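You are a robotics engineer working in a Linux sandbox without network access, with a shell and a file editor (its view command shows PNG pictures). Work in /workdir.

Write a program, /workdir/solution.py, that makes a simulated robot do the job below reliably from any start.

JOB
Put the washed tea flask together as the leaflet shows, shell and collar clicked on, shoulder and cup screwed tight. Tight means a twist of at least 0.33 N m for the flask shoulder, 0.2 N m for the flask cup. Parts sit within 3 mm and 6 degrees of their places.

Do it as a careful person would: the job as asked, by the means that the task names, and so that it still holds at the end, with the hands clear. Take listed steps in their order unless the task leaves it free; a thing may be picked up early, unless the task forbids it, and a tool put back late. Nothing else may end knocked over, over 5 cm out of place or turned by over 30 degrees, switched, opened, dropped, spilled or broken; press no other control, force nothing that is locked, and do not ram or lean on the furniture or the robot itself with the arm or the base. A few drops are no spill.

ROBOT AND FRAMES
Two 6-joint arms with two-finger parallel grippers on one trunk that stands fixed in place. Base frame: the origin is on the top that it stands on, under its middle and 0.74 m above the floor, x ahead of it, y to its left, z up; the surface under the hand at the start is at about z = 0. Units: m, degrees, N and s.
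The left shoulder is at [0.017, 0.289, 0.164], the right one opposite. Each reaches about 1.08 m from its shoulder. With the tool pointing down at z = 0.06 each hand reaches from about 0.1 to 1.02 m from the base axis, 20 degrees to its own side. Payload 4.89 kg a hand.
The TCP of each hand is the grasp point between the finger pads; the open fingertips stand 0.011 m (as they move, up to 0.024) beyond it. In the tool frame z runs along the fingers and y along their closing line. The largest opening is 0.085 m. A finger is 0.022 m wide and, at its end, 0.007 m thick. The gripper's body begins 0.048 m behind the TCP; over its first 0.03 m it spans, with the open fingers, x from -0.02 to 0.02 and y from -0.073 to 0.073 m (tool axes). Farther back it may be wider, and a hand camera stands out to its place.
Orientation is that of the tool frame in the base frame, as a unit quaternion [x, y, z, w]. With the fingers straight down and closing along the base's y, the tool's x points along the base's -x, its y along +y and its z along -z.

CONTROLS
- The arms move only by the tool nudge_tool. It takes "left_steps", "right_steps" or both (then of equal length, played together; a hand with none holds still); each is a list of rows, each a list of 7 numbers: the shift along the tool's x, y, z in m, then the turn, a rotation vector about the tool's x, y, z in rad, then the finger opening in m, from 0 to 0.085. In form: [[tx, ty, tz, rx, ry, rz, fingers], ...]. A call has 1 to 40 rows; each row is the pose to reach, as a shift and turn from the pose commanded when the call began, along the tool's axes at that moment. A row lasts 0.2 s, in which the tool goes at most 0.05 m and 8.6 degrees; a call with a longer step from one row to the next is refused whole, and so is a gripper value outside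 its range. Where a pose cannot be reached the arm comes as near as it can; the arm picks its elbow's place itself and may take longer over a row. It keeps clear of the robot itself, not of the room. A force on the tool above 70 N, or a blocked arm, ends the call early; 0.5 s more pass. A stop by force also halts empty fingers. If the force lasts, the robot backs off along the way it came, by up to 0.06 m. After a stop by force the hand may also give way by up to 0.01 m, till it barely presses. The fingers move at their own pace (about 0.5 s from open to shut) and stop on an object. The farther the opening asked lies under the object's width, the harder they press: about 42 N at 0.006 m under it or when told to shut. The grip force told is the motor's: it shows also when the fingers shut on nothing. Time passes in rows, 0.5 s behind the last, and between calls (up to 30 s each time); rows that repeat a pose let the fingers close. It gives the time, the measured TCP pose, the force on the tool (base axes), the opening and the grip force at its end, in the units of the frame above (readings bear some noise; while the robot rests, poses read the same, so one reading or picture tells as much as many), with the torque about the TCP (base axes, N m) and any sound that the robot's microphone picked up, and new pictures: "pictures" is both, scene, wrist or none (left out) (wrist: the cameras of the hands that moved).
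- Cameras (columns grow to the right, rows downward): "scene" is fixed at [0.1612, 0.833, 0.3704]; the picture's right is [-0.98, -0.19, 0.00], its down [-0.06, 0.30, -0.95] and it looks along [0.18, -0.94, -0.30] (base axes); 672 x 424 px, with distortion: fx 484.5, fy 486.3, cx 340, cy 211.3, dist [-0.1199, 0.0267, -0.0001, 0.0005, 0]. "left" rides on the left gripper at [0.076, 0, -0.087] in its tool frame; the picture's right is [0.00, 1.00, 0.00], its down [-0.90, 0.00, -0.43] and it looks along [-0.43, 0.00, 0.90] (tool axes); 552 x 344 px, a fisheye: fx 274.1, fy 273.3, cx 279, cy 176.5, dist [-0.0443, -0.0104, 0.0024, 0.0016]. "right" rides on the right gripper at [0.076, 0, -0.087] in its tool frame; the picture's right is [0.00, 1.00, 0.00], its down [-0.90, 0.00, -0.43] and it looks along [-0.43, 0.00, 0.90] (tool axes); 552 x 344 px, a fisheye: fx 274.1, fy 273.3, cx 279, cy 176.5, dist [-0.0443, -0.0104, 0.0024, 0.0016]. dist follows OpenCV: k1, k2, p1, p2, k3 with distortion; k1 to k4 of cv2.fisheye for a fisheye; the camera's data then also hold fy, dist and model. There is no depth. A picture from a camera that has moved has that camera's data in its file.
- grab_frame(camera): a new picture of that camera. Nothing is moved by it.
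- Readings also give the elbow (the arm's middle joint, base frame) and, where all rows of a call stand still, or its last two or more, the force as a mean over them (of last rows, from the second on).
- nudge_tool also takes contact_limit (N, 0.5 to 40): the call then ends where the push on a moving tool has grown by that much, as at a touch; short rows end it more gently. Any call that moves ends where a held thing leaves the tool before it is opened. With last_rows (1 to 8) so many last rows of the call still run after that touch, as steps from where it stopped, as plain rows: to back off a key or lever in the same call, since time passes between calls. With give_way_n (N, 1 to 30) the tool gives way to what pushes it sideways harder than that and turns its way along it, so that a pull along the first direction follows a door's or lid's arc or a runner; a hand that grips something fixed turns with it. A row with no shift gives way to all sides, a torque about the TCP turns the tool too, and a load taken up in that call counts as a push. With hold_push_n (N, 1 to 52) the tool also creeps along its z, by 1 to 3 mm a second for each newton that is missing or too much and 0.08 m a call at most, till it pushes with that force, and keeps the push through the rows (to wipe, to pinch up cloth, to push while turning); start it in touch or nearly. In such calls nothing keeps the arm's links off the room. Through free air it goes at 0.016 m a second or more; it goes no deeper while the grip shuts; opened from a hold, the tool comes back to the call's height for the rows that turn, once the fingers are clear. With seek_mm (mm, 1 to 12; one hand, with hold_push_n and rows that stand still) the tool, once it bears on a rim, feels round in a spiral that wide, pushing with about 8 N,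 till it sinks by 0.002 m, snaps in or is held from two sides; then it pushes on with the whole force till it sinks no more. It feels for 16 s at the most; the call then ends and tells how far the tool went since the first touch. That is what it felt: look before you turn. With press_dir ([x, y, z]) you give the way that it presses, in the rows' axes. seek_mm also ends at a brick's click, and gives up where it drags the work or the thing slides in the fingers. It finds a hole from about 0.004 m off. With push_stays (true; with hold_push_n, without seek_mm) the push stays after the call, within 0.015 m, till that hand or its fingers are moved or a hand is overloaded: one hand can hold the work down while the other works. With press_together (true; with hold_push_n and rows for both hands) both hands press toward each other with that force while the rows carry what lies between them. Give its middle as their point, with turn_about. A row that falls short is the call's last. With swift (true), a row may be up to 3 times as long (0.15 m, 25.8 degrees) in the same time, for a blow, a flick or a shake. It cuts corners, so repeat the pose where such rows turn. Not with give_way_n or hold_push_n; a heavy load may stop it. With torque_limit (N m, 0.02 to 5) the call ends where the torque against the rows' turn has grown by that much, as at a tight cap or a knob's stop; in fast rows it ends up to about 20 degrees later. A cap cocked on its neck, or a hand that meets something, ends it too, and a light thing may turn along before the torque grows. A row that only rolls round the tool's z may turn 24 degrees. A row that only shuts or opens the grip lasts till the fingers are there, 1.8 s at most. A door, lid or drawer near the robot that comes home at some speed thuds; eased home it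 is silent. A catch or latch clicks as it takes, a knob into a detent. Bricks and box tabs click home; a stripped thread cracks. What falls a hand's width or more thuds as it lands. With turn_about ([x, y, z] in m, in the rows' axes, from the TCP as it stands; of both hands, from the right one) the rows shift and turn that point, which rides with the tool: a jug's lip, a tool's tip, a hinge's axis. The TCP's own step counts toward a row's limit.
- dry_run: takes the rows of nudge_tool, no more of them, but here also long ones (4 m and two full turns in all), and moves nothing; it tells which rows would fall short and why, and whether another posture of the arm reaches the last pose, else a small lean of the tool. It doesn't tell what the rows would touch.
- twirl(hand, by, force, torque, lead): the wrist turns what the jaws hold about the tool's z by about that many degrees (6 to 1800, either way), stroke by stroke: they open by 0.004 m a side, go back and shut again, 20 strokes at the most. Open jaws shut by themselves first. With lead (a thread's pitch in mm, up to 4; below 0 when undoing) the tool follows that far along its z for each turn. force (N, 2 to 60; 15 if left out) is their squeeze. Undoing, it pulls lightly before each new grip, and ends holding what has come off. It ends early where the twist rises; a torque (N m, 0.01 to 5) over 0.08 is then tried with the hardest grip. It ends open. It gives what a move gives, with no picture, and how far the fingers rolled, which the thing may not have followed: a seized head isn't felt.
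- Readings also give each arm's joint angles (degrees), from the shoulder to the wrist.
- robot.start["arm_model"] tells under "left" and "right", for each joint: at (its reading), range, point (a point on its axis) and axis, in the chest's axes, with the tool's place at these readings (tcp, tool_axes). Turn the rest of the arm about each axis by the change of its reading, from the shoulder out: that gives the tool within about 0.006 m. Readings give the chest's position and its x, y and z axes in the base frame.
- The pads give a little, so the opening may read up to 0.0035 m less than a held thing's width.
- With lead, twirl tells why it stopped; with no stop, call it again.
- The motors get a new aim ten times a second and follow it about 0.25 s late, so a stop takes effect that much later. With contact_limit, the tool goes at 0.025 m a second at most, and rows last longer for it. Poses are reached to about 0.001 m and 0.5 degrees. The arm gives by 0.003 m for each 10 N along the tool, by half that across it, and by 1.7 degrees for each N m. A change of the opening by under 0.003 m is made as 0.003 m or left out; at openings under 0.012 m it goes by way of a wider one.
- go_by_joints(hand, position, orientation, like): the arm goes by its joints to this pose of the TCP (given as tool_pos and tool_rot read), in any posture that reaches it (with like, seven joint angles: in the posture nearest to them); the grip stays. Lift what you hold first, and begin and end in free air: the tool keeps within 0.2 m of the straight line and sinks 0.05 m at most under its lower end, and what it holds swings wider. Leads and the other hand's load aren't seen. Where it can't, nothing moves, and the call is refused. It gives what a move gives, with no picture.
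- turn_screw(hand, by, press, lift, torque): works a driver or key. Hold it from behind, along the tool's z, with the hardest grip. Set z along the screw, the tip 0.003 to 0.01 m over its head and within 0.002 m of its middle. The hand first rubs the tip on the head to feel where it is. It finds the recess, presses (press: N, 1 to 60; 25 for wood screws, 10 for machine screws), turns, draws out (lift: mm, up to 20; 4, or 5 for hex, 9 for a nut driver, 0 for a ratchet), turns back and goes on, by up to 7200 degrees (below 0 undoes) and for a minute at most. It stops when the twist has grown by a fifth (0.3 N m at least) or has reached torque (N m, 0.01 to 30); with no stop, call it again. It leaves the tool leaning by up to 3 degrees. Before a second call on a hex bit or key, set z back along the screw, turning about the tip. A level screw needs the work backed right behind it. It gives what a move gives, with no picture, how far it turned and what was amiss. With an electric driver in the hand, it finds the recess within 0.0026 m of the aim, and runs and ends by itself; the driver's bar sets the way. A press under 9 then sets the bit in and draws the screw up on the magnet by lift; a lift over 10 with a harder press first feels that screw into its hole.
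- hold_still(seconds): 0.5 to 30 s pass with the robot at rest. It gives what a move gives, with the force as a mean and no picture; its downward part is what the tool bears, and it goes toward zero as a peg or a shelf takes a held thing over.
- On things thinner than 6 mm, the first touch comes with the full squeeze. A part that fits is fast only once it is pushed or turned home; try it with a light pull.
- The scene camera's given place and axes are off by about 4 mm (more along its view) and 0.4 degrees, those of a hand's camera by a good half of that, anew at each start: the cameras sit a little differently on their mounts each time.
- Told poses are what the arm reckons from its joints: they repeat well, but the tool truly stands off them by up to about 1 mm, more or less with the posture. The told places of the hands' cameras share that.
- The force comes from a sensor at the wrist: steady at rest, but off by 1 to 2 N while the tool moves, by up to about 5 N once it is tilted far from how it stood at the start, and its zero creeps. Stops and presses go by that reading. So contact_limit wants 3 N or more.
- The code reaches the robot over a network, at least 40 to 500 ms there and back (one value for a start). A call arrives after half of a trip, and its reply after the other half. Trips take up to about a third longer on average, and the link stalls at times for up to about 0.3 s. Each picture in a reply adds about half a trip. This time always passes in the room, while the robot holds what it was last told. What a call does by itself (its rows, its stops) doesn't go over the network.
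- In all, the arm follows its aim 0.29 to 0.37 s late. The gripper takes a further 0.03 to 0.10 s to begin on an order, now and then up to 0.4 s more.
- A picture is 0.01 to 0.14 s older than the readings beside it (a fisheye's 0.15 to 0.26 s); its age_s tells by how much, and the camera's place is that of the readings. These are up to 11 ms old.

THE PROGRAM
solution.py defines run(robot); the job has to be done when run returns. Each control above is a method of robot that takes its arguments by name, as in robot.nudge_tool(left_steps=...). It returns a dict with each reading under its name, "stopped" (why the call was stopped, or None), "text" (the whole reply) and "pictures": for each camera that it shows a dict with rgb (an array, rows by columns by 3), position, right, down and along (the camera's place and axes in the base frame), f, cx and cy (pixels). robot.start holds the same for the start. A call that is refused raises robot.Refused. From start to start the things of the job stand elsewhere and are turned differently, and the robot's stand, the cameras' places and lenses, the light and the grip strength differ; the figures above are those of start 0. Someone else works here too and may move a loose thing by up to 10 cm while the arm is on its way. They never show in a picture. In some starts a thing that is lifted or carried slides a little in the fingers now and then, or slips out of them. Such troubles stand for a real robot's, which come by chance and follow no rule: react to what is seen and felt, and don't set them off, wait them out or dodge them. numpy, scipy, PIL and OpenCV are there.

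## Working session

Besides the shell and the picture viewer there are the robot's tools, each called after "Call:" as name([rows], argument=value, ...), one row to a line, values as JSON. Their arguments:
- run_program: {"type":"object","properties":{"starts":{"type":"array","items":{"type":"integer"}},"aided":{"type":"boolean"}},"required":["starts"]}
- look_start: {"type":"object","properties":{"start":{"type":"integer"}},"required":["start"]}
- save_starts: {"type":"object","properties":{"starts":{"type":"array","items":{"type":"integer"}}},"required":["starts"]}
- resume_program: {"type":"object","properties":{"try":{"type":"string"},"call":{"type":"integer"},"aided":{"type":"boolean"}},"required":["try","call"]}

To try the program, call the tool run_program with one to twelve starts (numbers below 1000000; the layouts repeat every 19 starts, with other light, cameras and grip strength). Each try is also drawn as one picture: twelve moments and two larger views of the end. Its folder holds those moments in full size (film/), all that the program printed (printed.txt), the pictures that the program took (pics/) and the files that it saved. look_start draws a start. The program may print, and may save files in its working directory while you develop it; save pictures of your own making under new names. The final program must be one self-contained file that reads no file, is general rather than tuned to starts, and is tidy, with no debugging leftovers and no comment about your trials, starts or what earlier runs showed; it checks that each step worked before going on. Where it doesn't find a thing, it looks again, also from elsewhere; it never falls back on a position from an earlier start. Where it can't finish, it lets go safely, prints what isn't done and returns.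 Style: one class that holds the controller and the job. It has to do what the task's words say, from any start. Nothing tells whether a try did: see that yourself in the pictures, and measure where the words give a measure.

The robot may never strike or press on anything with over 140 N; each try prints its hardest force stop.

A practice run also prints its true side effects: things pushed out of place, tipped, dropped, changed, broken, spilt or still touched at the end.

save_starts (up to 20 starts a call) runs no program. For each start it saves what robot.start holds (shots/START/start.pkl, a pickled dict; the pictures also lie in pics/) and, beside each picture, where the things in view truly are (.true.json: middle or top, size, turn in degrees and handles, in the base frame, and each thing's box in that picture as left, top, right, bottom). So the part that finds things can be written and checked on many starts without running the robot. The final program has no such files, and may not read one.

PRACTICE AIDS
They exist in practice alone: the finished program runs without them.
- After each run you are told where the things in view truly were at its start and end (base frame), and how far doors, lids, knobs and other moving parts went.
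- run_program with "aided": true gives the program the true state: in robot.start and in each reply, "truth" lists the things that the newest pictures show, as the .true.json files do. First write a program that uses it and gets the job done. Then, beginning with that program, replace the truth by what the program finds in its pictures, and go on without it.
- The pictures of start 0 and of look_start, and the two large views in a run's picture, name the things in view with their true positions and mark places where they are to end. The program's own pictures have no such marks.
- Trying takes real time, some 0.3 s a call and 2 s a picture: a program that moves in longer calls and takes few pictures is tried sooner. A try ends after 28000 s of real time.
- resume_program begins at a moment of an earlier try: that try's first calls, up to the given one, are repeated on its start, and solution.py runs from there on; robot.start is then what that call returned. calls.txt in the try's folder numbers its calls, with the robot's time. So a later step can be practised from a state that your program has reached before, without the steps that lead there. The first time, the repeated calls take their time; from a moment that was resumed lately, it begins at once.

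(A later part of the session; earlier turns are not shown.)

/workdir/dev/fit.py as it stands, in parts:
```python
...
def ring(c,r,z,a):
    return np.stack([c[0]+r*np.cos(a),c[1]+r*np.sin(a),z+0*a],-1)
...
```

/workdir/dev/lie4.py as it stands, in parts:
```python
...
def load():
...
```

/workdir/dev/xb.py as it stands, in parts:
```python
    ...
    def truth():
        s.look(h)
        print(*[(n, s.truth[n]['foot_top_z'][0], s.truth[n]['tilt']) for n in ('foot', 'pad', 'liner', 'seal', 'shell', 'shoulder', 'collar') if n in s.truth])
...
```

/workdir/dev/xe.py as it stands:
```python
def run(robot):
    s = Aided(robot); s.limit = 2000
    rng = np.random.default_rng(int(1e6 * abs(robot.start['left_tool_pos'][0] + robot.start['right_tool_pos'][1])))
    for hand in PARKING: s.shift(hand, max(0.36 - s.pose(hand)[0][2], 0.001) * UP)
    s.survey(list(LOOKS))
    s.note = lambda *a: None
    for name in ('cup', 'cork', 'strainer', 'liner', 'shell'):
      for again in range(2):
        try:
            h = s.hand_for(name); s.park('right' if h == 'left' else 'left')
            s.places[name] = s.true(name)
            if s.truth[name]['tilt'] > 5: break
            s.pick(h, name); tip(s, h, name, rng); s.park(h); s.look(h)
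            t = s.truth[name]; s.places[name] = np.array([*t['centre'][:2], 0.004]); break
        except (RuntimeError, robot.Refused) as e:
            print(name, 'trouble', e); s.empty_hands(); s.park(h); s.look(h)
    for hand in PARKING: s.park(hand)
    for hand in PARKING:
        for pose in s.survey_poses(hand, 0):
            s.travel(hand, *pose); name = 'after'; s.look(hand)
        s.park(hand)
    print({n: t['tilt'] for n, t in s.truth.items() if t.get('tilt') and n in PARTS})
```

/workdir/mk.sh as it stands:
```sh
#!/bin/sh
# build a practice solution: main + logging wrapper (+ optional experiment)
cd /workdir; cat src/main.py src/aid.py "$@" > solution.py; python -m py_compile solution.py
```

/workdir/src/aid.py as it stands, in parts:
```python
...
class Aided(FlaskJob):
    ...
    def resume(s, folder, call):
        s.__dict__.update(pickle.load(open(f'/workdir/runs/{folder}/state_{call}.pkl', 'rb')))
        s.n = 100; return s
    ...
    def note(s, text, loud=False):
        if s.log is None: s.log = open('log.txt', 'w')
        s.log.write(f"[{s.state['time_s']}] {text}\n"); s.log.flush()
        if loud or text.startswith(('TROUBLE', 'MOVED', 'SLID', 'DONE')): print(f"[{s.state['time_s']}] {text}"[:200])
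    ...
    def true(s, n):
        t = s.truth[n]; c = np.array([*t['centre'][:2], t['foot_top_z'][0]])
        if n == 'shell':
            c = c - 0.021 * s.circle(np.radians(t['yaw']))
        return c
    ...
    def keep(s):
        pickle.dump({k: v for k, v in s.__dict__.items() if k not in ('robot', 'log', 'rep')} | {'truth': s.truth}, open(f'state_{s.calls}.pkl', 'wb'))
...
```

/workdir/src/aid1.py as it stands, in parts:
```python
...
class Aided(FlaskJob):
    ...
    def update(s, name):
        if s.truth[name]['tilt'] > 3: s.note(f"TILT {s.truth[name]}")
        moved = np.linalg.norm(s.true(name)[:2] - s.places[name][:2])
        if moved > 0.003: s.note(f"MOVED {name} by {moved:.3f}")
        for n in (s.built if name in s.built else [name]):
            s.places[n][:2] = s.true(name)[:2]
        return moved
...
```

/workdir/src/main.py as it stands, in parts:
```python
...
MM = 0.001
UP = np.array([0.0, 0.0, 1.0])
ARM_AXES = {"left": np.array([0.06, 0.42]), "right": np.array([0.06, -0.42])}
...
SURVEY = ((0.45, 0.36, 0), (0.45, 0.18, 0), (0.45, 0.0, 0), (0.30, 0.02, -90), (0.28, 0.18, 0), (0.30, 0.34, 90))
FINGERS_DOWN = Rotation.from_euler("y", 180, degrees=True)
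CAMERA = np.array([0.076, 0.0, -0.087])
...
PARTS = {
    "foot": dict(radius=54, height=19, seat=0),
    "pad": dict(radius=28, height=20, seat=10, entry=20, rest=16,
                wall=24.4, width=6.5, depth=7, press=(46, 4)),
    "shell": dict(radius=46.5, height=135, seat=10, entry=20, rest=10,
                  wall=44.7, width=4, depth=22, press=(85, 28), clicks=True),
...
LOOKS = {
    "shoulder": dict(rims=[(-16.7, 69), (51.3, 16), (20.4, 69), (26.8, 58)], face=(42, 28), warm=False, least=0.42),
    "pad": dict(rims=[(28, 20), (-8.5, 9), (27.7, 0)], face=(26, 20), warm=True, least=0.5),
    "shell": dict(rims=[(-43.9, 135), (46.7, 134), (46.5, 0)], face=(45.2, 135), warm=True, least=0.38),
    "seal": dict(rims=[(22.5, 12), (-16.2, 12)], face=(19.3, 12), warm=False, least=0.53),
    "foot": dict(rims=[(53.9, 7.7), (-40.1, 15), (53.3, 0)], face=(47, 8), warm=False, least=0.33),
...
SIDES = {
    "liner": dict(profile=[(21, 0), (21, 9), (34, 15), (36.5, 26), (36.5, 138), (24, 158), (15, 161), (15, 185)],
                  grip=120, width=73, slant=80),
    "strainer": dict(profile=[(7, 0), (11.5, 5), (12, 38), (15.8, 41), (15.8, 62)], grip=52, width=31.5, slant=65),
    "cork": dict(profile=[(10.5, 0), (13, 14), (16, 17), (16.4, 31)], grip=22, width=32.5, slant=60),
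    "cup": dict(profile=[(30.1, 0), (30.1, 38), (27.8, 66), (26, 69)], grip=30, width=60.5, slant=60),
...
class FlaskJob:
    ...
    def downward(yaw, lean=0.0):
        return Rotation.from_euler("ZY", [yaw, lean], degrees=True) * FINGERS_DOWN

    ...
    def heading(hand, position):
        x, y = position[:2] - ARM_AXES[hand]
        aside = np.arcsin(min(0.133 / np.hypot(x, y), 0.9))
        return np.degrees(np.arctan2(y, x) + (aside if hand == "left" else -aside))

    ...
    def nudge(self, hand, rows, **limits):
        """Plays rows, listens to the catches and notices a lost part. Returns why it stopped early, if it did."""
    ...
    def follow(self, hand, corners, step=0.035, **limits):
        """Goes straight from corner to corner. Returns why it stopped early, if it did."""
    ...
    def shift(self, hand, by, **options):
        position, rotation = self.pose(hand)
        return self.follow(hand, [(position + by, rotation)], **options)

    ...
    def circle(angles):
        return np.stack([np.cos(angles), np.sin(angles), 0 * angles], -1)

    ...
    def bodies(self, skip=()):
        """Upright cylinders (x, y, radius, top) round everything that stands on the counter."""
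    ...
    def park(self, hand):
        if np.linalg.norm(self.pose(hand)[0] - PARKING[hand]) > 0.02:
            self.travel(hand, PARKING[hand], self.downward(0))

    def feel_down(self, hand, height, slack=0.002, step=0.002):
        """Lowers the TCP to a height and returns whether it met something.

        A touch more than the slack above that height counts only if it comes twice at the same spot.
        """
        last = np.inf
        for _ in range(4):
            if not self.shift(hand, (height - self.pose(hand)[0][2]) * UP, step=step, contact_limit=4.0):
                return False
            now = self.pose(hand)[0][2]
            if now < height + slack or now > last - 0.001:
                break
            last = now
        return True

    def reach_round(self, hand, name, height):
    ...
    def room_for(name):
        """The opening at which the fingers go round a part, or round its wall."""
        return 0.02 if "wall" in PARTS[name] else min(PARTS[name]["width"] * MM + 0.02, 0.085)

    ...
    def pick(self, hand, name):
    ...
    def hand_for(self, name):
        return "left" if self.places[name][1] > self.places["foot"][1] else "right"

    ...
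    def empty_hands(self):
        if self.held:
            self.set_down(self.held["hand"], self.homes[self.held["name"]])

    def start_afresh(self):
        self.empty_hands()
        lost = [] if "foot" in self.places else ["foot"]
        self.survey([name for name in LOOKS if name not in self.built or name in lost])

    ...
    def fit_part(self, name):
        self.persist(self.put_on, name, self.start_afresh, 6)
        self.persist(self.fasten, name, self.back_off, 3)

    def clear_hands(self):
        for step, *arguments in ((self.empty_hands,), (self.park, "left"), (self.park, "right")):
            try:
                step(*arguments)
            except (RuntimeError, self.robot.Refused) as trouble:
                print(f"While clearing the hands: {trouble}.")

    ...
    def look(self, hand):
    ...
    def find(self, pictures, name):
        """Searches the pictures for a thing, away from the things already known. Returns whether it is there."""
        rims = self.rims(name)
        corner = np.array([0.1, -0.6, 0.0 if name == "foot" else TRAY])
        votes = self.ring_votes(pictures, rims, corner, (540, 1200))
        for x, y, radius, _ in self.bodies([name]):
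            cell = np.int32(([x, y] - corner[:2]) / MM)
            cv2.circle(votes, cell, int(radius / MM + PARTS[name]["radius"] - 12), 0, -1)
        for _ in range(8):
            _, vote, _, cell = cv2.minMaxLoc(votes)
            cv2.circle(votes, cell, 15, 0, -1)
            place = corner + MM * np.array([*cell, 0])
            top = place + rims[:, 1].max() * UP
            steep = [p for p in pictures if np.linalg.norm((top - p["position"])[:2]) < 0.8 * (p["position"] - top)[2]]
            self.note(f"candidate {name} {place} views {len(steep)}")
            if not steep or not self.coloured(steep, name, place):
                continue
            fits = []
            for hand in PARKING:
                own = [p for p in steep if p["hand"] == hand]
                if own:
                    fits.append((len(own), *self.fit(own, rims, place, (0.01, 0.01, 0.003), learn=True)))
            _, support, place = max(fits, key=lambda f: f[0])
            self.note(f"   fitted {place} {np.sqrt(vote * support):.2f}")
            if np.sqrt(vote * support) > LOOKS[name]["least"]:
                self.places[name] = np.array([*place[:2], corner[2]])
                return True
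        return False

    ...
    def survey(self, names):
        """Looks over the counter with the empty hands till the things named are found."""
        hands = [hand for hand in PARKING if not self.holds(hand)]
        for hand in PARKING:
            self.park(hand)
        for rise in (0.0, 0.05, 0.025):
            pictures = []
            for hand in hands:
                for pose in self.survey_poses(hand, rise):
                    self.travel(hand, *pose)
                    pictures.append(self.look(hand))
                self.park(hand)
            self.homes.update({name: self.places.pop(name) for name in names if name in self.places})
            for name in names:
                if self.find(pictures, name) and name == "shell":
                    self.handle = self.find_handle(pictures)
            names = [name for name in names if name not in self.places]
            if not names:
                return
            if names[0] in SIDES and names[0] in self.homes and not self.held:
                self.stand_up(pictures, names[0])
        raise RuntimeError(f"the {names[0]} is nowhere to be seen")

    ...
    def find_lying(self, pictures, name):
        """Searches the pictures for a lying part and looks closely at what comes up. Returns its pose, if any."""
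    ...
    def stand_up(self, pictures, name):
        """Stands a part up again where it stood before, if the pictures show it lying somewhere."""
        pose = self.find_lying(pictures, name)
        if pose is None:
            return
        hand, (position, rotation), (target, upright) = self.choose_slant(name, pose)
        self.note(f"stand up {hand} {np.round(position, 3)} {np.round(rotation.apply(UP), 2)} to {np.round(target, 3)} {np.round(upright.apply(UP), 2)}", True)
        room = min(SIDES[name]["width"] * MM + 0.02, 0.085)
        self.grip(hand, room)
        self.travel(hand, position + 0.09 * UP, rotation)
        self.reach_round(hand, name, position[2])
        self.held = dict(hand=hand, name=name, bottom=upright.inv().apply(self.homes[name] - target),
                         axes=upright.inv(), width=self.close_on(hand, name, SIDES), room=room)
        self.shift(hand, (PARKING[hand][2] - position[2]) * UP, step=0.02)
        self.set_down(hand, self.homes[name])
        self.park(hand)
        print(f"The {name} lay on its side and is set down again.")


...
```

```bash
cd /workdir && ls runs/072_start179 | grep -v shot_ ; cat runs/072_start179/printed.txt | head -30; grep -n "afresh\|=====\|TROUBLE" runs/072_start179/log.txt; sed -n 195,210p runs/072_start179/calls.txt | cut -c1-200; ls runs | tail -8; cat dev/bench.py
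```

```text
calls.txt
film
film.png
log.txt
pics
printed.txt
solution.py
state_118.pkl
state_170.pkl
state_204.pkl
state_321.pkl
state_42.pkl
state_437.pkl
state_553.pkl
state_669.pkl
[145.1] SLID pad 8.4
[166.1] TROUBLE the pad is not on its seat
Trying again because the pad is not on its seat.
[368.5] TROUBLE the liner slipped out of the fingers
Trying again because the liner slipped out of the fingers.
[369.7] TRUTH liner [0.359, 0.237, 0.041] tilt 90
[594.0] TROUBLE the liner is nowhere to be seen
Trying again because the liner is nowhere to be seen.
[598.8] TRUTH liner [0.359, 0.237, 0.041] tilt 90
[820.1] TROUBLE the liner is nowhere to be seen
Trying again because the liner is nowhere to be seen.
[824.1] TRUTH liner [0.359, 0.237, 0.041] tilt 90
[1043.3] TROUBLE the liner is nowhere to be seen
Trying again because the liner is nowhere to be seen.
[1047.1] TRUTH liner [0.359, 0.237, 0.041] tilt 90
[1265.0] TROUBLE the liner is nowhere to be seen
Trying again because the liner is nowhere to be seen.
[1269.1] TRUTH liner [0.359, 0.237, 0.041] tilt 90
[1488.5] TROUBLE the liner is nowhere to be seen
Stopped because the liner is nowhere to be seen. Not fitted: liner, seal, shoulder, collar, strainer, cork, cup.
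34:[77.2] ===== pad call 42
61:[166.1] TROUBLE the pad is not on its seat
69:[224.8] ===== shell call 118
95:[313.9] ===== liner call 170
113:[368.5] TROUBLE the liner slipped out of the fingers
114:[369.7] shot 37 start_afresh_
116:[369.7] afresh call 204
211:[594.0] TROUBLE the liner is nowhere to be seen
212:[598.8] shot 74 start_afresh_
214:[598.8] afresh call 321
309:[820.1] TROUBLE the liner is nowhere to be seen
310:[824.1] shot 111 start_afresh_
312:[824.1] afresh call 437
407:[1043.3] TROUBLE the liner is nowhere to be seen
408:[1047.1] shot 148 start_afresh_
410:[1047.1] afresh call 553
505:[1265.0] TROUBLE the liner is nowhere to be seen
506:[1269.1] shot 185 start_afresh_
508:[1269.1] afresh call 669
603:[1488.5] TROUBLE the liner is nowhere to be seen
195 358.1 s hold_still
196 358.3 s grab_frame
197 361.7 s nudge_tool
198 363.2 s nudge_tool
199 364.4 s hold_still
200 364.7 s grab_frame
201 366.5 s nudge_tool
202 368.5 s nudge_tool
203 369.7 s hold_still
204 369.9 s grab_frame
205 373.2 s nudge_tool
206 375.4 s nudge_tool
207 376.7 s hold_still
208 376.9 s grab_frame
209 379.9 s nudge_tool
210 381.1 s hold_still
080_start523
081_start206
081_start207
081_start208
081_start209
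081_start210
081_start211
082_start206
import sys, os, glob, pickle, importlib.util, time
import numpy as np, cv2
from scipy.spatial.transform import Rotation
cv2.setNumThreads(1)
np.set_printoptions(linewidth=200, suppress=True, precision=1)
def module(path='/workdir/src/main.py'):
    sp = importlib.util.spec_from_file_location('m', path); m = importlib.util.module_from_spec(sp); sp.loader.exec_module(m); return m
class R: start = {}
def job(m, loud=False):
    class J(m.FlaskJob):
        def note(s, t, *a):
            s.notes.append(t)
            if loud: print('   ', t)
    j = J(R); j.notes = []; return j
def picture(m, f, err=None):
    d = pickle.load(open(f, 'rb')); d['rgb'] = cv2.imdecode(d['rgb'], 1); d['file'] = f
    axes = Rotation.from_matrix(np.stack([d['right'], d['down'], d['along']], 1)).as_matrix()
    p, r = np.array(d['pos']), Rotation.from_quat(d['rot'])
    pos = p + r.apply(m.CAMERA)
    if err is not None:
        e = err[d['cam']]; pos = pos + axes @ e[:3]; axes = axes @ Rotation.from_rotvec(e[3:]).as_matrix()
    d.update(hand=d['cam'], tool=(p, r), opening=d['w'], position=pos, axes=axes, image=cv2.GaussianBlur(d['rgb'].astype(np.float32), (0, 0), 0.6), load=d.get('load'))
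    return d
def truths(pics):
    T = {}
    for p in pics:
        for t in p['truth']:
            n = t['name'].split()[-1]
            if 'foot_top_z' not in t: continue
            c = np.array([*t['centre'][:2], t['foot_top_z'][0]])
            if n == 'shell': c[:2] -= 0.021 * np.array([np.cos(np.radians(t['yaw'])), np.sin(np.radians(t['yaw']))])
            T[n] = c
    return T
def surveys():
    seen = {}
    for d in sorted(glob.glob('/workdir/runs/*/')):
        fs = sorted(glob.glob(d + 'shot_0*_survey_.pkl'))[:12]
        if len(fs) == 12 and '012' in fs[-1].split('/')[-1]: seen[d.split('start')[1][:-1]] = fs
    return seen
```

```bash
cd /workdir && diff src/main_v6.py src/main.py | head -150
```

```text
12a13,14
> WRIST = np.array([0.0, 0.0, -0.242])
> TOP_LENS = np.array([[260, 0, -260], [0, 260, -260], [0, 0, -1]])
19a22
> LYING_MATCH = 0.3
79a83,92
> # Parts that may come to lie on their side when they slip out: their profile as (radius, height), and the
> # height, the width and the slant to their axis at which they are then gripped.
> SIDES = {
>     "liner": dict(profile=[(21, 0), (21, 9), (34, 15), (36.5, 26), (36.5, 138), (24, 158), (15, 161), (15, 185)],
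>                   grip=120, width=73, slant=80),
>     "strainer": dict(profile=[(7, 0), (11.5, 5), (12, 38), (15.8, 41), (15.8, 62)], grip=52, width=31.5, slant=65),
>     "cork": dict(profile=[(10.5, 0), (13, 14), (16, 17), (16.4, 31)], grip=22, width=32.5, slant=60),
>     "cup": dict(profile=[(30.1, 0), (30.1, 38), (27.8, 66), (26, 69)], grip=30, width=60.5, slant=60),
> }
> 
88a102
>         self.homes = {}
290c304
<     def close_on(self, hand, name):
---
>     def close_on(self, hand, name, grips=PARTS):
294c308
<         if abs(width - PARTS[name]["width"] * MM) > 0.0025:
---
>         if abs(width - grips[name]["width"] * MM) > 0.0025:
326a341,344
>     def clearance(self, position, outline, skip=()):
>         aside, heights = self.gaps(position, outline, skip)
>         return aside[heights > position[2] - 0.015].min(initial=0.04)
> 
337,338c355
<                     aside, heights = self.gaps(position, self.outline(hand, rotation, opening), [name])
<                     room = aside[heights > position[2] - 0.015].min(initial=0.04)
---
>                     room = self.clearance(position, self.outline(hand, rotation, opening), [name])
368c385,386
<                          origin=self.places.pop(name))
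---
>                          room=self.room_for(name))
>         self.homes[name] = self.places.pop(name)
389c407
<         self.grip(hand, self.room_for(held["name"]))
---
>         self.grip(hand, held["room"])
405c423
<             self.set_down(hand, self.free_spot(hand, self.held["origin"]))
---
>             self.set_down(hand, self.free_spot(hand, self.homes[name]))
587c605
<             self.set_down(self.held["hand"], self.held["origin"])
---
>             self.set_down(self.held["hand"], self.homes[self.held["name"]])
807c825
<                 warp = np.array([[260, 0, -260], [0, 260, -260], [0, 0, -1]]) @ picture["axes"] @ axes.T @ plane
---
>                 warp = TOP_LENS @ picture["axes"] @ axes.T @ plane
932,933c950
<             for name in names:
<                 self.places.pop(name, None)
---
>             self.homes.update({name: self.places.pop(name) for name in names if name in self.places})
939a957,958
>             if names[0] in SIDES and names[0] in self.homes and not self.held:
>                 self.stand_up(pictures, names[0])
1018a1038,1155
> 
>     # ---- a part that lies on its side, at a pose: x, y and z of its middle, heading and rise of its axis
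> 
>     def contour(self, name):
>         """A closed line round a part seen from its side: along its axis, across it and towards the eye."""
>         radii, heights = MM * np.array(SIDES[name]["profile"]).T
>         course = np.r_[0, np.cumsum(np.hypot(np.diff(radii), np.diff(heights)))]
>         side = np.stack([np.interp(np.linspace(0, course[-1], 17), course, values)
>                          for values in (heights - heights[-1] / 2, radii, 0 * radii)], 1)
>         bow = np.roll(self.circle(np.linspace(0, np.pi, 8)[1:-1]), 1, axis=1)
>         bottom, top = (end * [1, 0, 0] + end[1] * bow for end in side[[0, -1]])
>         return np.r_[side, top, side[::-1] * [1, -1, 1], bottom[::-1], side[:1]]
> 
>     def side_votes(self, pictures, name, poses, blur):
>         """How well the pictures show the contour of a part at each of some poses."""
>         votes, looks = np.zeros(len(poses)), np.full(len(poses), 0.5)
>         for picture in pictures:
>             eye, axes = self.camera(picture)
>             rays = poses[:, :3] - eye
>             steep = np.linalg.norm(rays[:, :2], axis=1) < -0.55 * rays[:, 2]
>             along = self.circle(poses[steep, 3]) * np.cos(poses[steep, 4:]) + UP * np.sin(poses[steep, 4:])
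>             across = np.cross(along, rays[steep])
>             across /= np.linalg.norm(across, axis=1, keepdims=True)
>             points = rays[steep, None] + self.contour(name) @ np.stack([along, across, np.cross(along, across)], 1)
>             points = points @ (TOP_LENS @ picture["axes"] @ axes.T).T
>             pixels = (points[..., 0] + 1j * points[..., 1]) / points[..., 2]
>             runs, middles = np.diff(pixels), (pixels[:, 1:] + pixels[:, :-1] + 1 + 1j) / 2
>             layers = cv2.GaussianBlur(np.dstack(self.top_view(picture)), (0, 0), blur)
>             cosine, sine, seen = layers[np.int32(middles.imag).clip(0, 520), np.int32(middles.real).clip(0, 520)].T
>             votes[steep] -= ((cosine - 1j * sine) * (runs / runs.conj()).T).real.mean(0)
>             looks[steep] += seen.mean(0)
>         return votes / looks
> 
>     def side_fit(self, pictures, name, poses):
>         """Closes in, from some poses, on the one that the pictures bear out best. Returns how well, and it."""
>         scatter = np.random.default_rng(0)
>         for spread in 0.7 ** np.arange(9):
>             votes = self.side_votes(pictures, name, poses, 0.5 + 2 * spread)
>             best = poses[np.argsort(-votes)[:300]]
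>             steps = scatter.normal(size=(20, *best.shape)) * [0.005, 0.005, 0.003, 0.1, 0.06]
>             poses = np.r_[best, *(best + spread * steps)]
>         return votes.max(), best[0]
> 
>     def find_lying(self, pictures, name):
>         """Searches the pictures for a lying part and looks closely at what comes up. Returns its pose, if any."""
>         part, things = PARTS[name], self.bodies()
>         poses = np.array(np.meshgrid(np.arange(0.14, 0.62, 0.008), np.arange(-0.56, 0.56, 0.008),
>                                      part["radius"] * MM + 0.002, np.arange(24) * np.pi / 12, 0)).reshape(5, -1).T
>         poses = poses[(np.linalg.norm(poses[:, None, :2] - things[:, :2], axis=2) > things[:, 2] + 0.01).all(1)]
>         for _ in range(3):
>             vote, pose = self.side_fit(pictures, name, poses)
>             self.note(f"lying {name} {np.round(pose, 3)} vote {vote:.2f}", True)
>             poses = poses[np.linalg.norm(poses[:, :2] - pose[:2], axis=1) > 0.04]
>             hand = "left" if pose[1] > self.places["foot"][1] else "right"
>             close = []
>             for turn in (-90, 90):
>                 rotation = self.downward(self.heading(hand, pose) + turn)
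>                 position = pose[:3] - rotation.apply([0.036, 0, 0.05 + 0.65 * part["height"] * MM])
>                 position[2] = max(position[2], self.floor(hand, position, rotation))
>                 if self.reaches(hand, position, rotation):
>                     self.travel(hand, position, rotation)
>                     close.append(self.look(hand))
>             self.park(hand)
>             both_ends = np.repeat([pose, pose * [1, 1, 1, 1, -1] + [0, 0, 0, np.pi, 0]], 150, axis=0)
>             vote, pose = self.side_fit(close + pictures, name, both_ends)
>             self.note(f"   close {np.round(pose, 3)} vote {vote:.2f} {self.side_votes(close, name, pose[None], 0.6)} views {len(close)}", True)
>             if self.side_votes(close, name, pose[None], 0.6)[0] > LYING_MATCH:
>                 return pose
>         return None
> 
>     def slanted_room(self, hand, position, rotation):
>         """How far a slanted hand keeps from things and from the counter, and its wrist from the back wall."""
>         outline = self.outline(hand, rotation, 0.085)
>         wrist = position + rotation.apply(WRIST)
>         return min(self.clearance(position, outline), position[2] + outline[:, 2].min() + 0.01, BACK + 0.05 - wrist[0])
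> 
>     def choose_slant(self, name, pose):
>         """A hand, its grip on the lying part and its pose with the part upright at its old place.
> 
>         There the hand slants across its arm and away from the flask, which keeps the wrist off the counter.
>         """
>         side, home = SIDES[name], self.homes[name]
>         lying = Rotation.from_euler("ZY", [pose[3], np.pi / 2 - pose[4]])
>         choices = []
```

```bash
cd /workdir && cat > dev/xf.py <<'EOF'

def run(robot):
    s = Aided(robot).resume('072_start179', 204); s.state = robot.start
    old = pickle.load(open('/workdir/runs/072_start179/state_170.pkl', 'rb'))
    s.homes = {'liner': old['places']['liner']}; s.calls = 0; s.limit = 400
    print('home', s.homes, {k: np.round(v, 3) for k, v in s.places.items()})
    try:
        s.start_afresh()
        s.fit_part('liner')
    except (RuntimeError, robot.Refused) as e:
        print('trouble', e)
    s.clear_hands()
EOF
./mk.sh dev/xf.py
```

```text
(no output)
```

Call:
resume_program(try="072_start179", call=204, aided=true)

```text
start 179: the program ran to its end; ended at 677 s after 150 calls; force stops 0; side effects: none; picture: runs/083_start179/film.png
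truly, at the start (base frame, m): flask foot middle [0.34, -0.083, 0.01], turned -88.0 degrees; liner pad middle [0.314, 0.036, 0.014], turned 26.0 degrees; flask liner middle [0.415, 0.13, 0.097], turned 125.0 degrees; neck seal middle [0.314, 0.139, 0.01], turned 81.0 degrees; tea strainer middle [0.472, 0.234, 0.035], turned 158.0 degrees; flask cork middle [0.412, 0.257, 0.02], turned -106.0 degrees; flask shell middle [0.432, -0.276, 0.072], turned -87.0 degrees; flask shoulder middle [0.295, -0.253, 0.039], turned -87.0 degrees; pouring collar middle [0.287, -0.368, 0.012], turned -87.0 degrees; flask cup middle [0.397, -0.402, 0.039], turned -48.0 degrees; grey draining tray middle [0.4, 0.165, 0.007], turned -90.0 degrees; grey draining tray middle [0.385, -0.332, 0.006], turned -87.0 degrees; tea flask leaflet middle [0.693, -0.076, 0.133], turned -91.0 degrees
truly, at the end (base frame, m): flask foot middle [0.341, -0.083, 0.01], turned -88.0 degrees; liner pad middle [0.341, -0.083, 0.02], turned 22.0 degrees; flask liner middle [0.342, -0.084, 0.112], turned -122.0 degrees; neck seal middle [0.314, 0.139, 0.01], turned 81.0 degrees; tea strainer middle [0.472, 0.234, 0.035], turned 158.0 degrees; flask cork middle [0.412, 0.257, 0.02], turned -106.0 degrees; flask shell middle [0.32, -0.084, 0.078], turned -178.0 degrees; flask shoulder middle [0.295, -0.253, 0.039], turned -87.0 degrees; pouring collar middle [0.287, -0.368, 0.012], turned -87.0 degrees; flask cup middle [0.397, -0.402, 0.039], turned -48.0 degrees; grey draining tray middle [0.385, -0.332, 0.006], turned -87.0 degrees; grey draining tray middle [0.4, 0.165, 0.007], turned -90.0 degrees; purple towel middle [0.345, 0.588, 0.015], its own corners [[0.396, 0.549, 0.001], [0.367, 0.641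, 0.001], [0.263, 0.679, 0.002], [0.306, 0.433, 0.012]], 44% lying open
home {'liner': array([0.41581586, 0.13052526, 0.004     ])} {'shoulder': array([ 0.295, -0.252,  0.004]), 'seal': array([0.314, 0.14 , 0.004]), 'foot': array([ 0.342, -0.083,  0.   ]), 'cup': array([ 0.397, -0.402,  0.004]), 'cork': array([0.412, 0.258, 0.004]), 'collar': array([ 0.287, -0.368,  0.004]), 'strainer': array([0.472, 0.235, 0.004])}
[371.3] TRUTH liner [0.359, 0.237, 0.041] tilt 90
[443.7] lying liner [ 0.36   0.238  0.042  2.059 -0.005] vote 0.51
[472.1]    close [ 0.359  0.238  0.042  2.079 -0.004] vote 0.52 [0.38142642] views 1
[472.1] stand up left [0.346 0.263 0.047] [ 0.09 -0.16 -0.98] to [0.419 0.134 0.125] [-0.62 -0.76 -0.17]
The liner lay on its side and is set down again.
[518.3] MOVED liner [0.359, 0.237, 0.041] -> [0.407, 0.125, 0.097] tilt 0 (survey_strainer)
```

View /workdir/runs/083_start179/film.png

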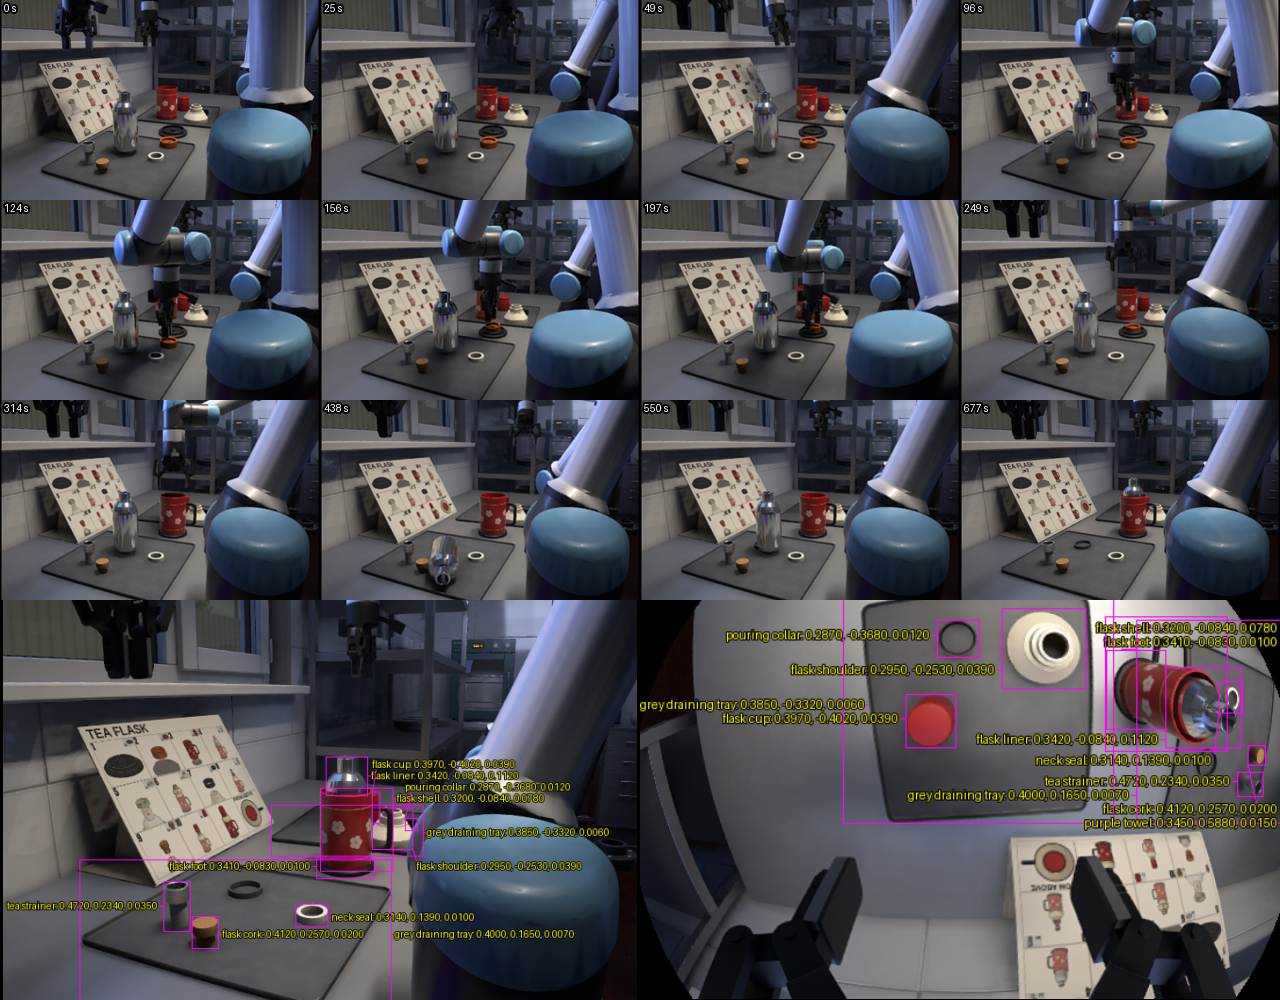

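```bash
cd /workdir && grep -v "shot " runs/083_start179/log.txt | cut -c1-200 | tail -50
```

```text
[371.3] afresh call 2
[443.7] candidate shoulder [ 0.296 -0.252  0.004] views 6
[443.7]    fitted [ 0.29530133 -0.25231301  0.00408058] 0.73
[443.7] candidate seal [0.314 0.14  0.004] views 9
[443.7]    fitted [0.314481   0.13982918 0.00269012] 0.94
[443.7] candidate cup [ 0.396 -0.401  0.004] views 4
[443.7]    fitted [ 0.3962301  -0.40152362  0.0036794 ] 0.66
[443.7] candidate cork [0.413 0.258 0.004] views 8
[443.7]    fitted [0.4123145  0.257865   0.00359177] 0.86
[443.7] candidate collar [ 0.288 -0.367  0.004] views 4
[443.7]    fitted [ 0.28718096 -0.36788971  0.00341459] 0.63
[443.7] candidate liner [ 0.347 -0.167  0.004] views 4
[443.7]    fitted [ 0.34866392 -0.16351795  0.00470544] 0.14
[443.7] candidate liner [ 0.623 -0.138  0.004] views 1
[443.7]    fitted [ 0.62167623 -0.13693802  0.00345731] 0.16
[443.7] candidate liner [ 0.111 -0.236  0.004] views 1
[443.7] candidate liner [0.12  0.    0.004] views 2
[443.7]    fitted [0.12066066 0.00089337 0.00413553] 0.16
[443.7] candidate liner [0.113 0.236 0.004] views 1
[443.7] candidate liner [ 0.127 -0.257  0.004] views 2
[443.7]    fitted [ 0.12641181 -0.2570662   0.00417195] 0.14
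[443.7] candidate liner [0.504 0.172 0.004] views 3
[443.7]    fitted [0.50466733 0.17162762 0.00417234] 0.12
[443.7] candidate liner [0.129 0.258 0.004] views 2
[443.7]    fitted [0.12752421 0.2586869  0.0032556 ] 0.13
[443.7] candidate strainer [0.472 0.235 0.004] views 7
[443.7]    fitted [0.47214201 0.23477042 0.00250028] 0.75
[443.7] lying liner [ 0.36   0.238  0.042  2.059 -0.005] vote 0.51
[472.1]    close [ 0.359  0.238  0.042  2.079 -0.004] vote 0.52 [0.38142642] views 1
[472.1] stand up left [0.346 0.263 0.047] [ 0.09 -0.16 -0.98] to [0.419 0.134 0.125] [-0.62 -0.76 -0.17]
[518.3] MOVED liner [0.359, 0.237, 0.041] -> [0.407, 0.125, 0.097] tilt 0 (survey_strainer)
[583.8] candidate liner [0.408 0.125 0.004] views 6
[583.8]    fitted [0.40803886 0.12523094 0.00403455] 0.55
[583.8] survey errors shoulder [0.3 0.7 0. ] seal [0.5 0.8 0. ] cup [-0.8  0.5  0. ] cork [0.3 0.9 0. ] collar [0.2 0.1 0. ] liner [1.  0.2 0. ] strainer [0.1 0.8 0. ] handle -2
[583.8] ===== liner call 99
[601.3] located foot support [0.85] by [-0.1 -0.  -0. ]
[601.3] offset foot [ 0. -0.  0.] support 0.84
[601.3] offset foot [-0.  0.  0.] support 0.85
[601.3] locate error left foot [0.6 0.3 0. ] mount [ 1.  -1.8 -0.5 -3.1  4.4 -3. ]
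[613.9] located liner support [0.67, 0.43] by [-0.1  0.1 -0. ]
[613.9] offset liner [ 0.  0. -0.] support 0.66
[613.9] offset liner [-0. -0.  0.] support 0.65
[613.9] locate error left liner [ 0.9  0.3 -0. ] mount [ 1.  -1.8 -0.5 -3.   4.5 -3. ]
[624.5] offset liner [-0.1 -0.2 -0. ] support 0.40
[632.0] held liner true-believed [ 1.  -1.3 -0. ] tilt 0 w 0.0319 gf 34.4
[639.9] offset foot [ 0.3  0.1 -0. ] support 0.83
[643.8] slide liner [0. 0.] merit 0.66 from 0.66
[643.8] held liner true-believed [-0.4  0.1  0.7] tilt 0 w 0.0319 gf 34.6
[658.3] liner stops 0.1 mm over its rest, off [0.3 0.2]
[670.9] liner pressed with 1.8 N, 0.2 mm over its seat, clicked False
```

```bash
cd /workdir && ls runs/083_start179/film runs/083_start179/*.pkl | head -80; python - <<'EOF'
import cv2, glob, numpy as np
fs=sorted(glob.glob('runs/083_start179/film/*'))
print(fs)
ims=[cv2.imread(f) for f in fs if f.endswith('.png')]
print([i.shape for i in ims])
sel=[ims[k] for k in (8,9,10,11)]
out=np.vstack([np.hstack([cv2.resize(i[160:400,120:420],None,fx=2,fy=2,interpolation=cv2.INTER_CUBIC) for i in sel[:2]]),np.hstack([cv2.resize(i[160:400,120:420],None,fx=2,fy=2,interpolation=cv2.INTER_CUBIC) for i in sel[2:]])])
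cv2.imwrite('view/ring.png',np.clip(out*1.6,0,255).astype('uint8'))
EOF
```

```text
runs/083_start179/shot_101_start_afresh_.pkl
runs/083_start179/shot_102_survey_.pkl
runs/083_start179/shot_103_survey_.pkl
runs/083_start179/shot_104_survey_.pkl
runs/083_start179/shot_105_survey_.pkl
runs/083_start179/shot_106_survey_.pkl
runs/083_start179/shot_107_survey_.pkl
runs/083_start179/shot_108_survey_.pkl
runs/083_start179/shot_109_survey_.pkl
runs/083_start179/shot_110_survey_.pkl
runs/083_start179/shot_111_survey_.pkl
runs/083_start179/shot_112_survey_.pkl
runs/083_start179/shot_113_survey_.pkl
runs/083_start179/shot_114_find_lying_liner.pkl
runs/083_start179/shot_115_survey_strainer.pkl
runs/083_start179/shot_116_survey_strainer.pkl
runs/083_start179/shot_117_survey_strainer.pkl
runs/083_start179/shot_118_survey_strainer.pkl
runs/083_start179/shot_119_survey_strainer.pkl
runs/083_start179/shot_120_survey_strainer.pkl
runs/083_start179/shot_121_survey_strainer.pkl
runs/083_start179/shot_122_survey_strainer.pkl
runs/083_start179/shot_123_survey_strainer.pkl
runs/083_start179/shot_124_survey_strainer.pkl
runs/083_start179/shot_125_survey_strainer.pkl
runs/083_start179/shot_126_survey_strainer.pkl
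runs/083_start179/shot_127_locate_foot.pkl
runs/083_start179/shot_128_locate_foot.pkl
runs/083_start179/shot_129_locate_liner.pkl
runs/083_start179/shot_130_locate_liner.pkl
runs/083_start179/shot_131_pick_liner.pkl
runs/083_start179/shot_132_see_grip_liner.pkl
runs/083_start179/shot_133_line_up_liner.pkl
runs/083_start179/shot_134_line_up_liner.pkl
runs/083_start179/state_2.pkl
runs/083_start179/state_99.pkl

runs/083_start179/film:
00_0s.png
01_25s.png
02_49s.png
03_96s.png
04_124s.png
05_156s.png
06_197s.png
07_249s.png
08_314s.png
09_438s.png
10_550s.png
11_677s.png
['runs/083_start179/film/00_0s.png', 'runs/083_start179/film/01_25s.png', 'runs/083_start179/film/02_49s.png', 'runs/083_start179/film/03_96s.png', 'runs/083_start179/film/04_124s.png', 'runs/083_start179/film/05_156s.png', 'runs/083_start179/film/06_197s.png', 'runs/083_start179/film/07_249s.png', 'runs/083_start179/film/08_314s.png', 'runs/083_start179/film/09_438s.png', 'runs/083_start179/film/10_550s.png', 'runs/083_start179/film/11_677s.png']
[(400, 640, 3), (400, 640, 3), (400, 640, 3), (400, 640, 3), (400, 640, 3), (400, 640, 3), (400, 640, 3), (400, 640, 3), (400, 640, 3), (400, 640, 3), (400, 640, 3), (400, 640, 3)]
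```

View /workdir/view/ring.png

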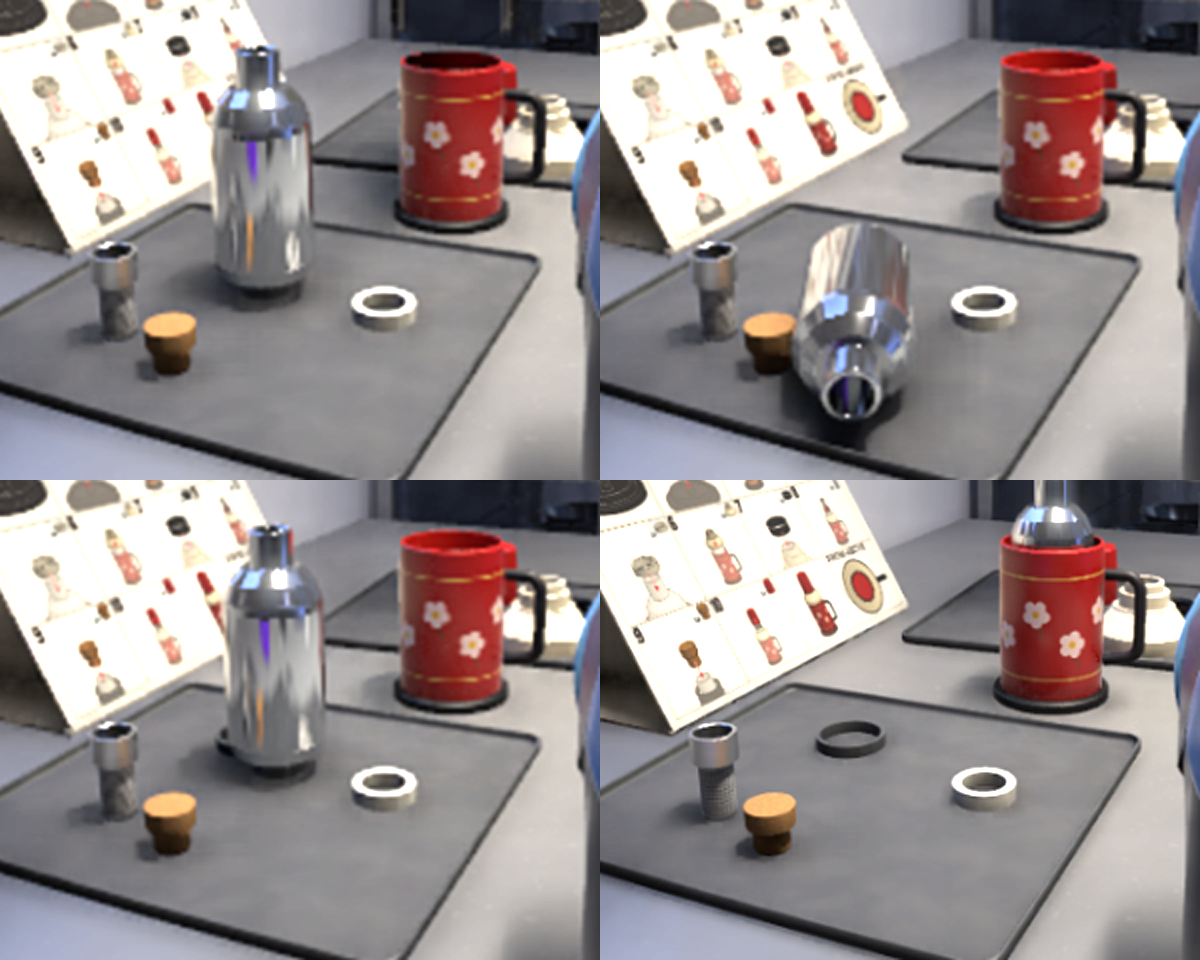

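```bash
cd /workdir && python - <<'EOF'
import cv2, glob, numpy as np
rows=[]
for r in ('080_start512','080_start513','080_start514','080_start515','080_start516','080_start517'):
    fs=sorted(glob.glob(f'runs/{r}/film/*.png'))
    a,b=cv2.imread(fs[0]),cv2.imread(fs[-1])
    rows.append(np.hstack([a[130:400,100:480],b[130:400,100:480]]))
out=np.vstack([np.hstack(rows[i:i+2]) for i in (0,2,4)])
cv2.imwrite('view/ring2.png',np.clip(out*1.4,0,255).astype('uint8'))
EOF
```

```text
(no output)
```

View /workdir/view/ring2.png

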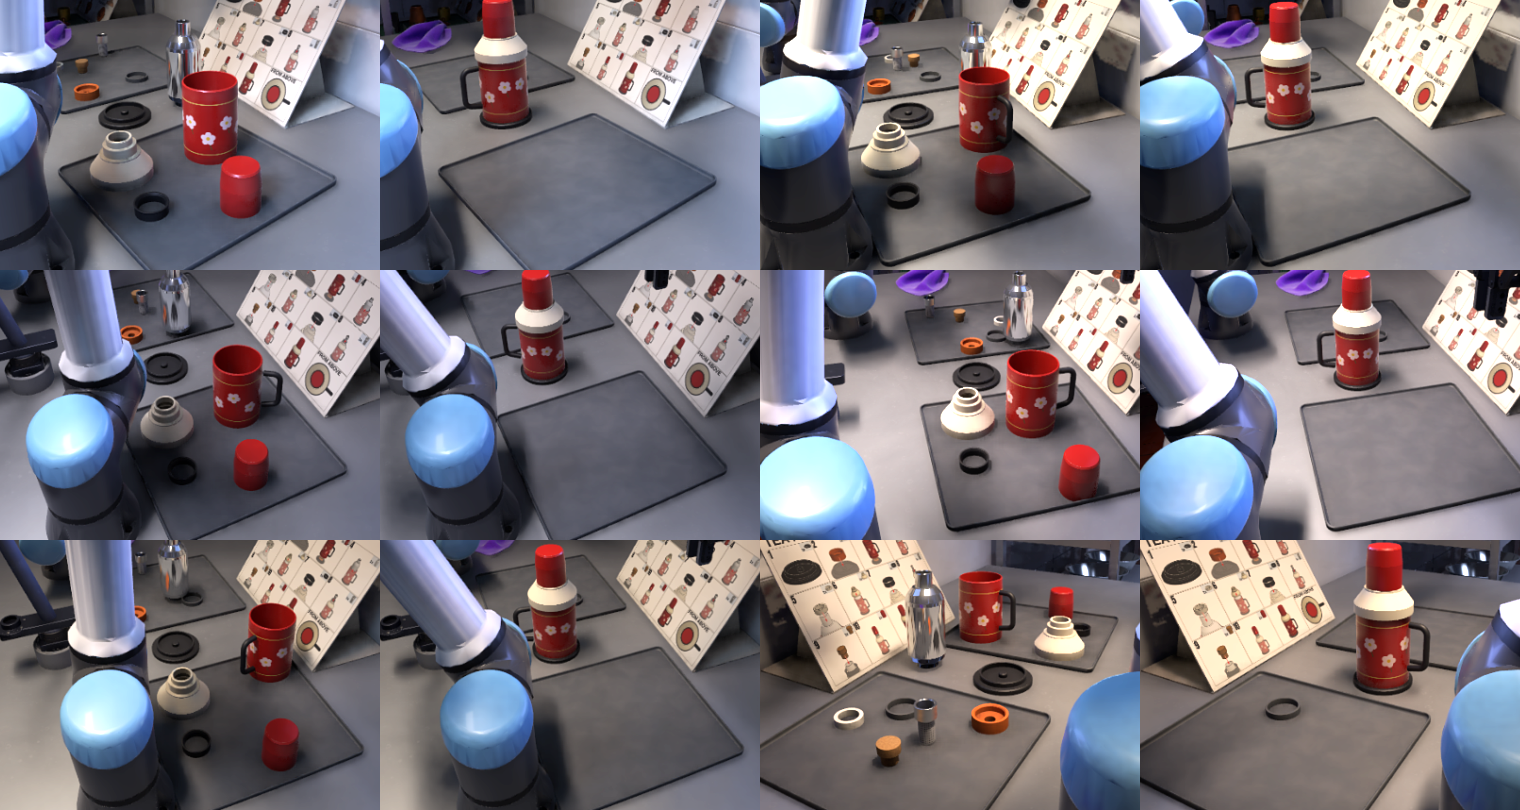

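```bash
cd /workdir && cat dev/ed.py; python - <<'EOF'
import re
p='src/main.py'; s=open(p).read()
def rep(a,b):
    global s
    assert s.count(a)==1,(s.count(a),a)
    s=s.replace(a,b)
rep('''        for rise in (0.0, 0.05, 0.025):
            pictures = []''','''        for rise in SURVEY_RISES:
            pictures = []''')
rep('''FINGERS_DOWN = Rotation''','''SURVEY_RISES = (0.0, 0.05, 0.025)
FINGERS_DOWN = Rotation''')
rep('''            self.homes.update({name: self.places.pop(name) for name in names if name in self.places})
''','''            for name in names:
                self.places.pop(name, None)
''')
rep('''            if names[0] in SIDES and names[0] in self.homes and not self.held:
                self.stand_up(pictures, names[0])
        raise RuntimeError(f"the {names[0]} is nowhere to be seen")''','''        name = max(names, key=lambda missing: PARTS[missing]["height"])
        if name in SIDES and name in self.homes and not self.held and self.stand_up(pictures, name):
            raise RuntimeError(f"the {name} lay on its side and had to be stood up")
        raise RuntimeError(f"the {name} is nowhere to be seen")''')
rep('''                self.places[name] = np.array([*place[:2], corner[2]])
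                return True''','''                self.places[name] = self.homes[name] = np.array([*place[:2], corner[2]])
                return True''')
rep('''        part, things = PARTS[name], self.bodies()
        poses = np.array(np.meshgrid(np.arange(0.14, 0.62, 0.008),''','''        part, things = PARTS[name], np.r_[self.bodies(), [[*axis, 0.17, 0] for axis in ARM_AXES.values()]]
        poses = np.array(np.meshgrid(np.arange(0.14, 0.6, 0.008),''')
rep('''        """Stands a part up again where it stood before, if the pictures show it lying somewhere."""
        pose = self.find_lying(pictures, name)
        if pose is None:
            return
''','''        """Stands a part up again where it stood before. Returns whether the pictures showed it lying."""
        pose = self.find_lying(pictures, name)
        if pose is None:
            return False
''')
rep('''        print(f"The {name} lay on its side and is set down again.")
''','''        return True
''')
open(p,'w').write(s)
EOF
cat > dev/xg.py <<'EOF'

# practice harness: lets parts fall on the way up till they topple, then tries to stand them up
SURVEY_RISES = (0.025,)
DROP = ('liner', 'strainer', 'cork', 'cup')
class Dropper(Aided):
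    limit = 2200
    def scene_truth(s):
        for t in s.robot.grab_frame(camera='scene').get('truth', []): s.truth[t['name'].split()[-1]] = t
    def drop(s, h, name, tilt):
        p, r = s.pose(h)
        height = min(PARTS[name]['entry'] * MM + 0.03, 0.26) * s.rng.uniform(0.3, 0.8)
        n = max(int(np.ceil((height - 0.02) / 0.025)), 2)
        az = s.rng.uniform(-np.pi, np.pi)
        if tilt:
            az = np.radians(s.heading(h, p)) + s.rng.choice([-1, 1]) * np.pi / 2 + s.rng.uniform(-0.5, 0.5)
            rot = Rotation.from_rotvec(np.radians(tilt) * np.cross(UP, s.circle(az))) * r
            s.follow(h, [(p + UP * 0.05, r), (p + UP * 0.05, rot)], 0.025)
            p, r = s.pose(h); n = 0
        rows = s.rows(h, [(p + UP * 0.025 * (k + 1), r) for k in range(n + 3)])
        for row in rows[n:]: row[6] = s.room_for(name)
        s.held = None; s.opening[h] = s.room_for(name); s.nudge(h, rows)
        s.shift(h, max(0.34 - s.pose(h)[0][2], 0.01) * UP); s.follow(h, [(s.pose(h)[0], s.downward(0))])
        s.state = s.robot.hold_still(seconds=3)
        s.truth[name] = dict(s.truth[name], tilt=-1); s.look(h)
        if s.truth[name]['tilt'] < 0: s.park(h); s.look(h)
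        if s.truth[name]['tilt'] < 0: s.scene_truth()
    def fit_part(s, name):
        if name in DROP:
            try:
                for tilt in dict(liner=(0, 0, 0, 8), strainer=(0, 0, 20, 25), cork=(45, 55), cup=(0, 0, 30, 35))[name]:
                    h = s.hand = s.hand_for(name); s.park('right' if h == 'left' else 'left')
                    if s.truth[name]['tilt']: break
                    s.places[name] = s.true(name); s.pick(h, name); s.drop(h, name, tilt)
                    if s.truth[name]['tilt']: break
                    s.places[name] = s.true(name)
            except (RuntimeError, s.robot.Refused) as e:
                print('drop trouble', name, e); s.empty_hands()
            t = s.truth[name]
            s.note(f"DROPPED {name} {t['centre']} tilt {t['tilt']} home {np.round(s.homes[name], 3)} call {s.calls}", True); s.keep()
            for k in range(2):
                try:
                    if t['tilt'] or name not in s.places: s.start_afresh()
                    break
                except (RuntimeError, s.robot.Refused) as e:
                    s.note(f'-> {e}', True)
                    if 'stood up' in str(e):
                        s.look(s.hand); t = s.truth[name]; s.note(f"now {t['centre']} tilt {t['tilt']}", True)
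                        if not t['tilt']: s.places[name] = s.true(name)
            if name not in s.places or s.truth[name]['tilt']:
                s.note(f'FAILED {name}', True); s.empty_hands()
                if name == 'liner': raise SystemExit
                LOOKS.pop(name); s.places.pop(name, None); return
        super().fit_part(name)
    def fasten(s, name):
        if name not in ('strainer', 'cork', 'cup'): super().fasten(name)
    def put_on(s, name):
        if name != 'cup': super().put_on(name)

def run(robot):
    s = Dropper(robot)
    s.rng = np.random.default_rng(int(1e6 * abs(robot.start['left_tool_pos'][0] + robot.start['right_tool_pos'][1])))
    s.run()
EOF
./mk.sh dev/xg.py
```

```text
class Ed:
    def __init__(s,p='/workdir/src/main.py'): s.p=p; s.t=open(p).read()
    def rep(s,a,b,n=1):
        assert s.t.count(a)>=1,('missing',a)
        assert n==0 or s.t.count(a)==n,(a,s.t.count(a))
        s.t=s.t.replace(a,b)
    def method(s,name,text):
        i=s.t.index(f'    def {name}(')
        if s.t[:i].endswith('    @staticmethod\n'): i-=len('    @staticmethod\n')
        import re
        m=re.compile(r'\n\n(    def |    @|    # ----|\ndef )').search(s.t,s.t.index(f'    def {name}('))
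        s.t=s.t[:i]+(text.strip('\n')+s.t[m.start():] if text else s.t[m.start()+2:])
    def save(s): open(s.p,'w').write(s.t)
```

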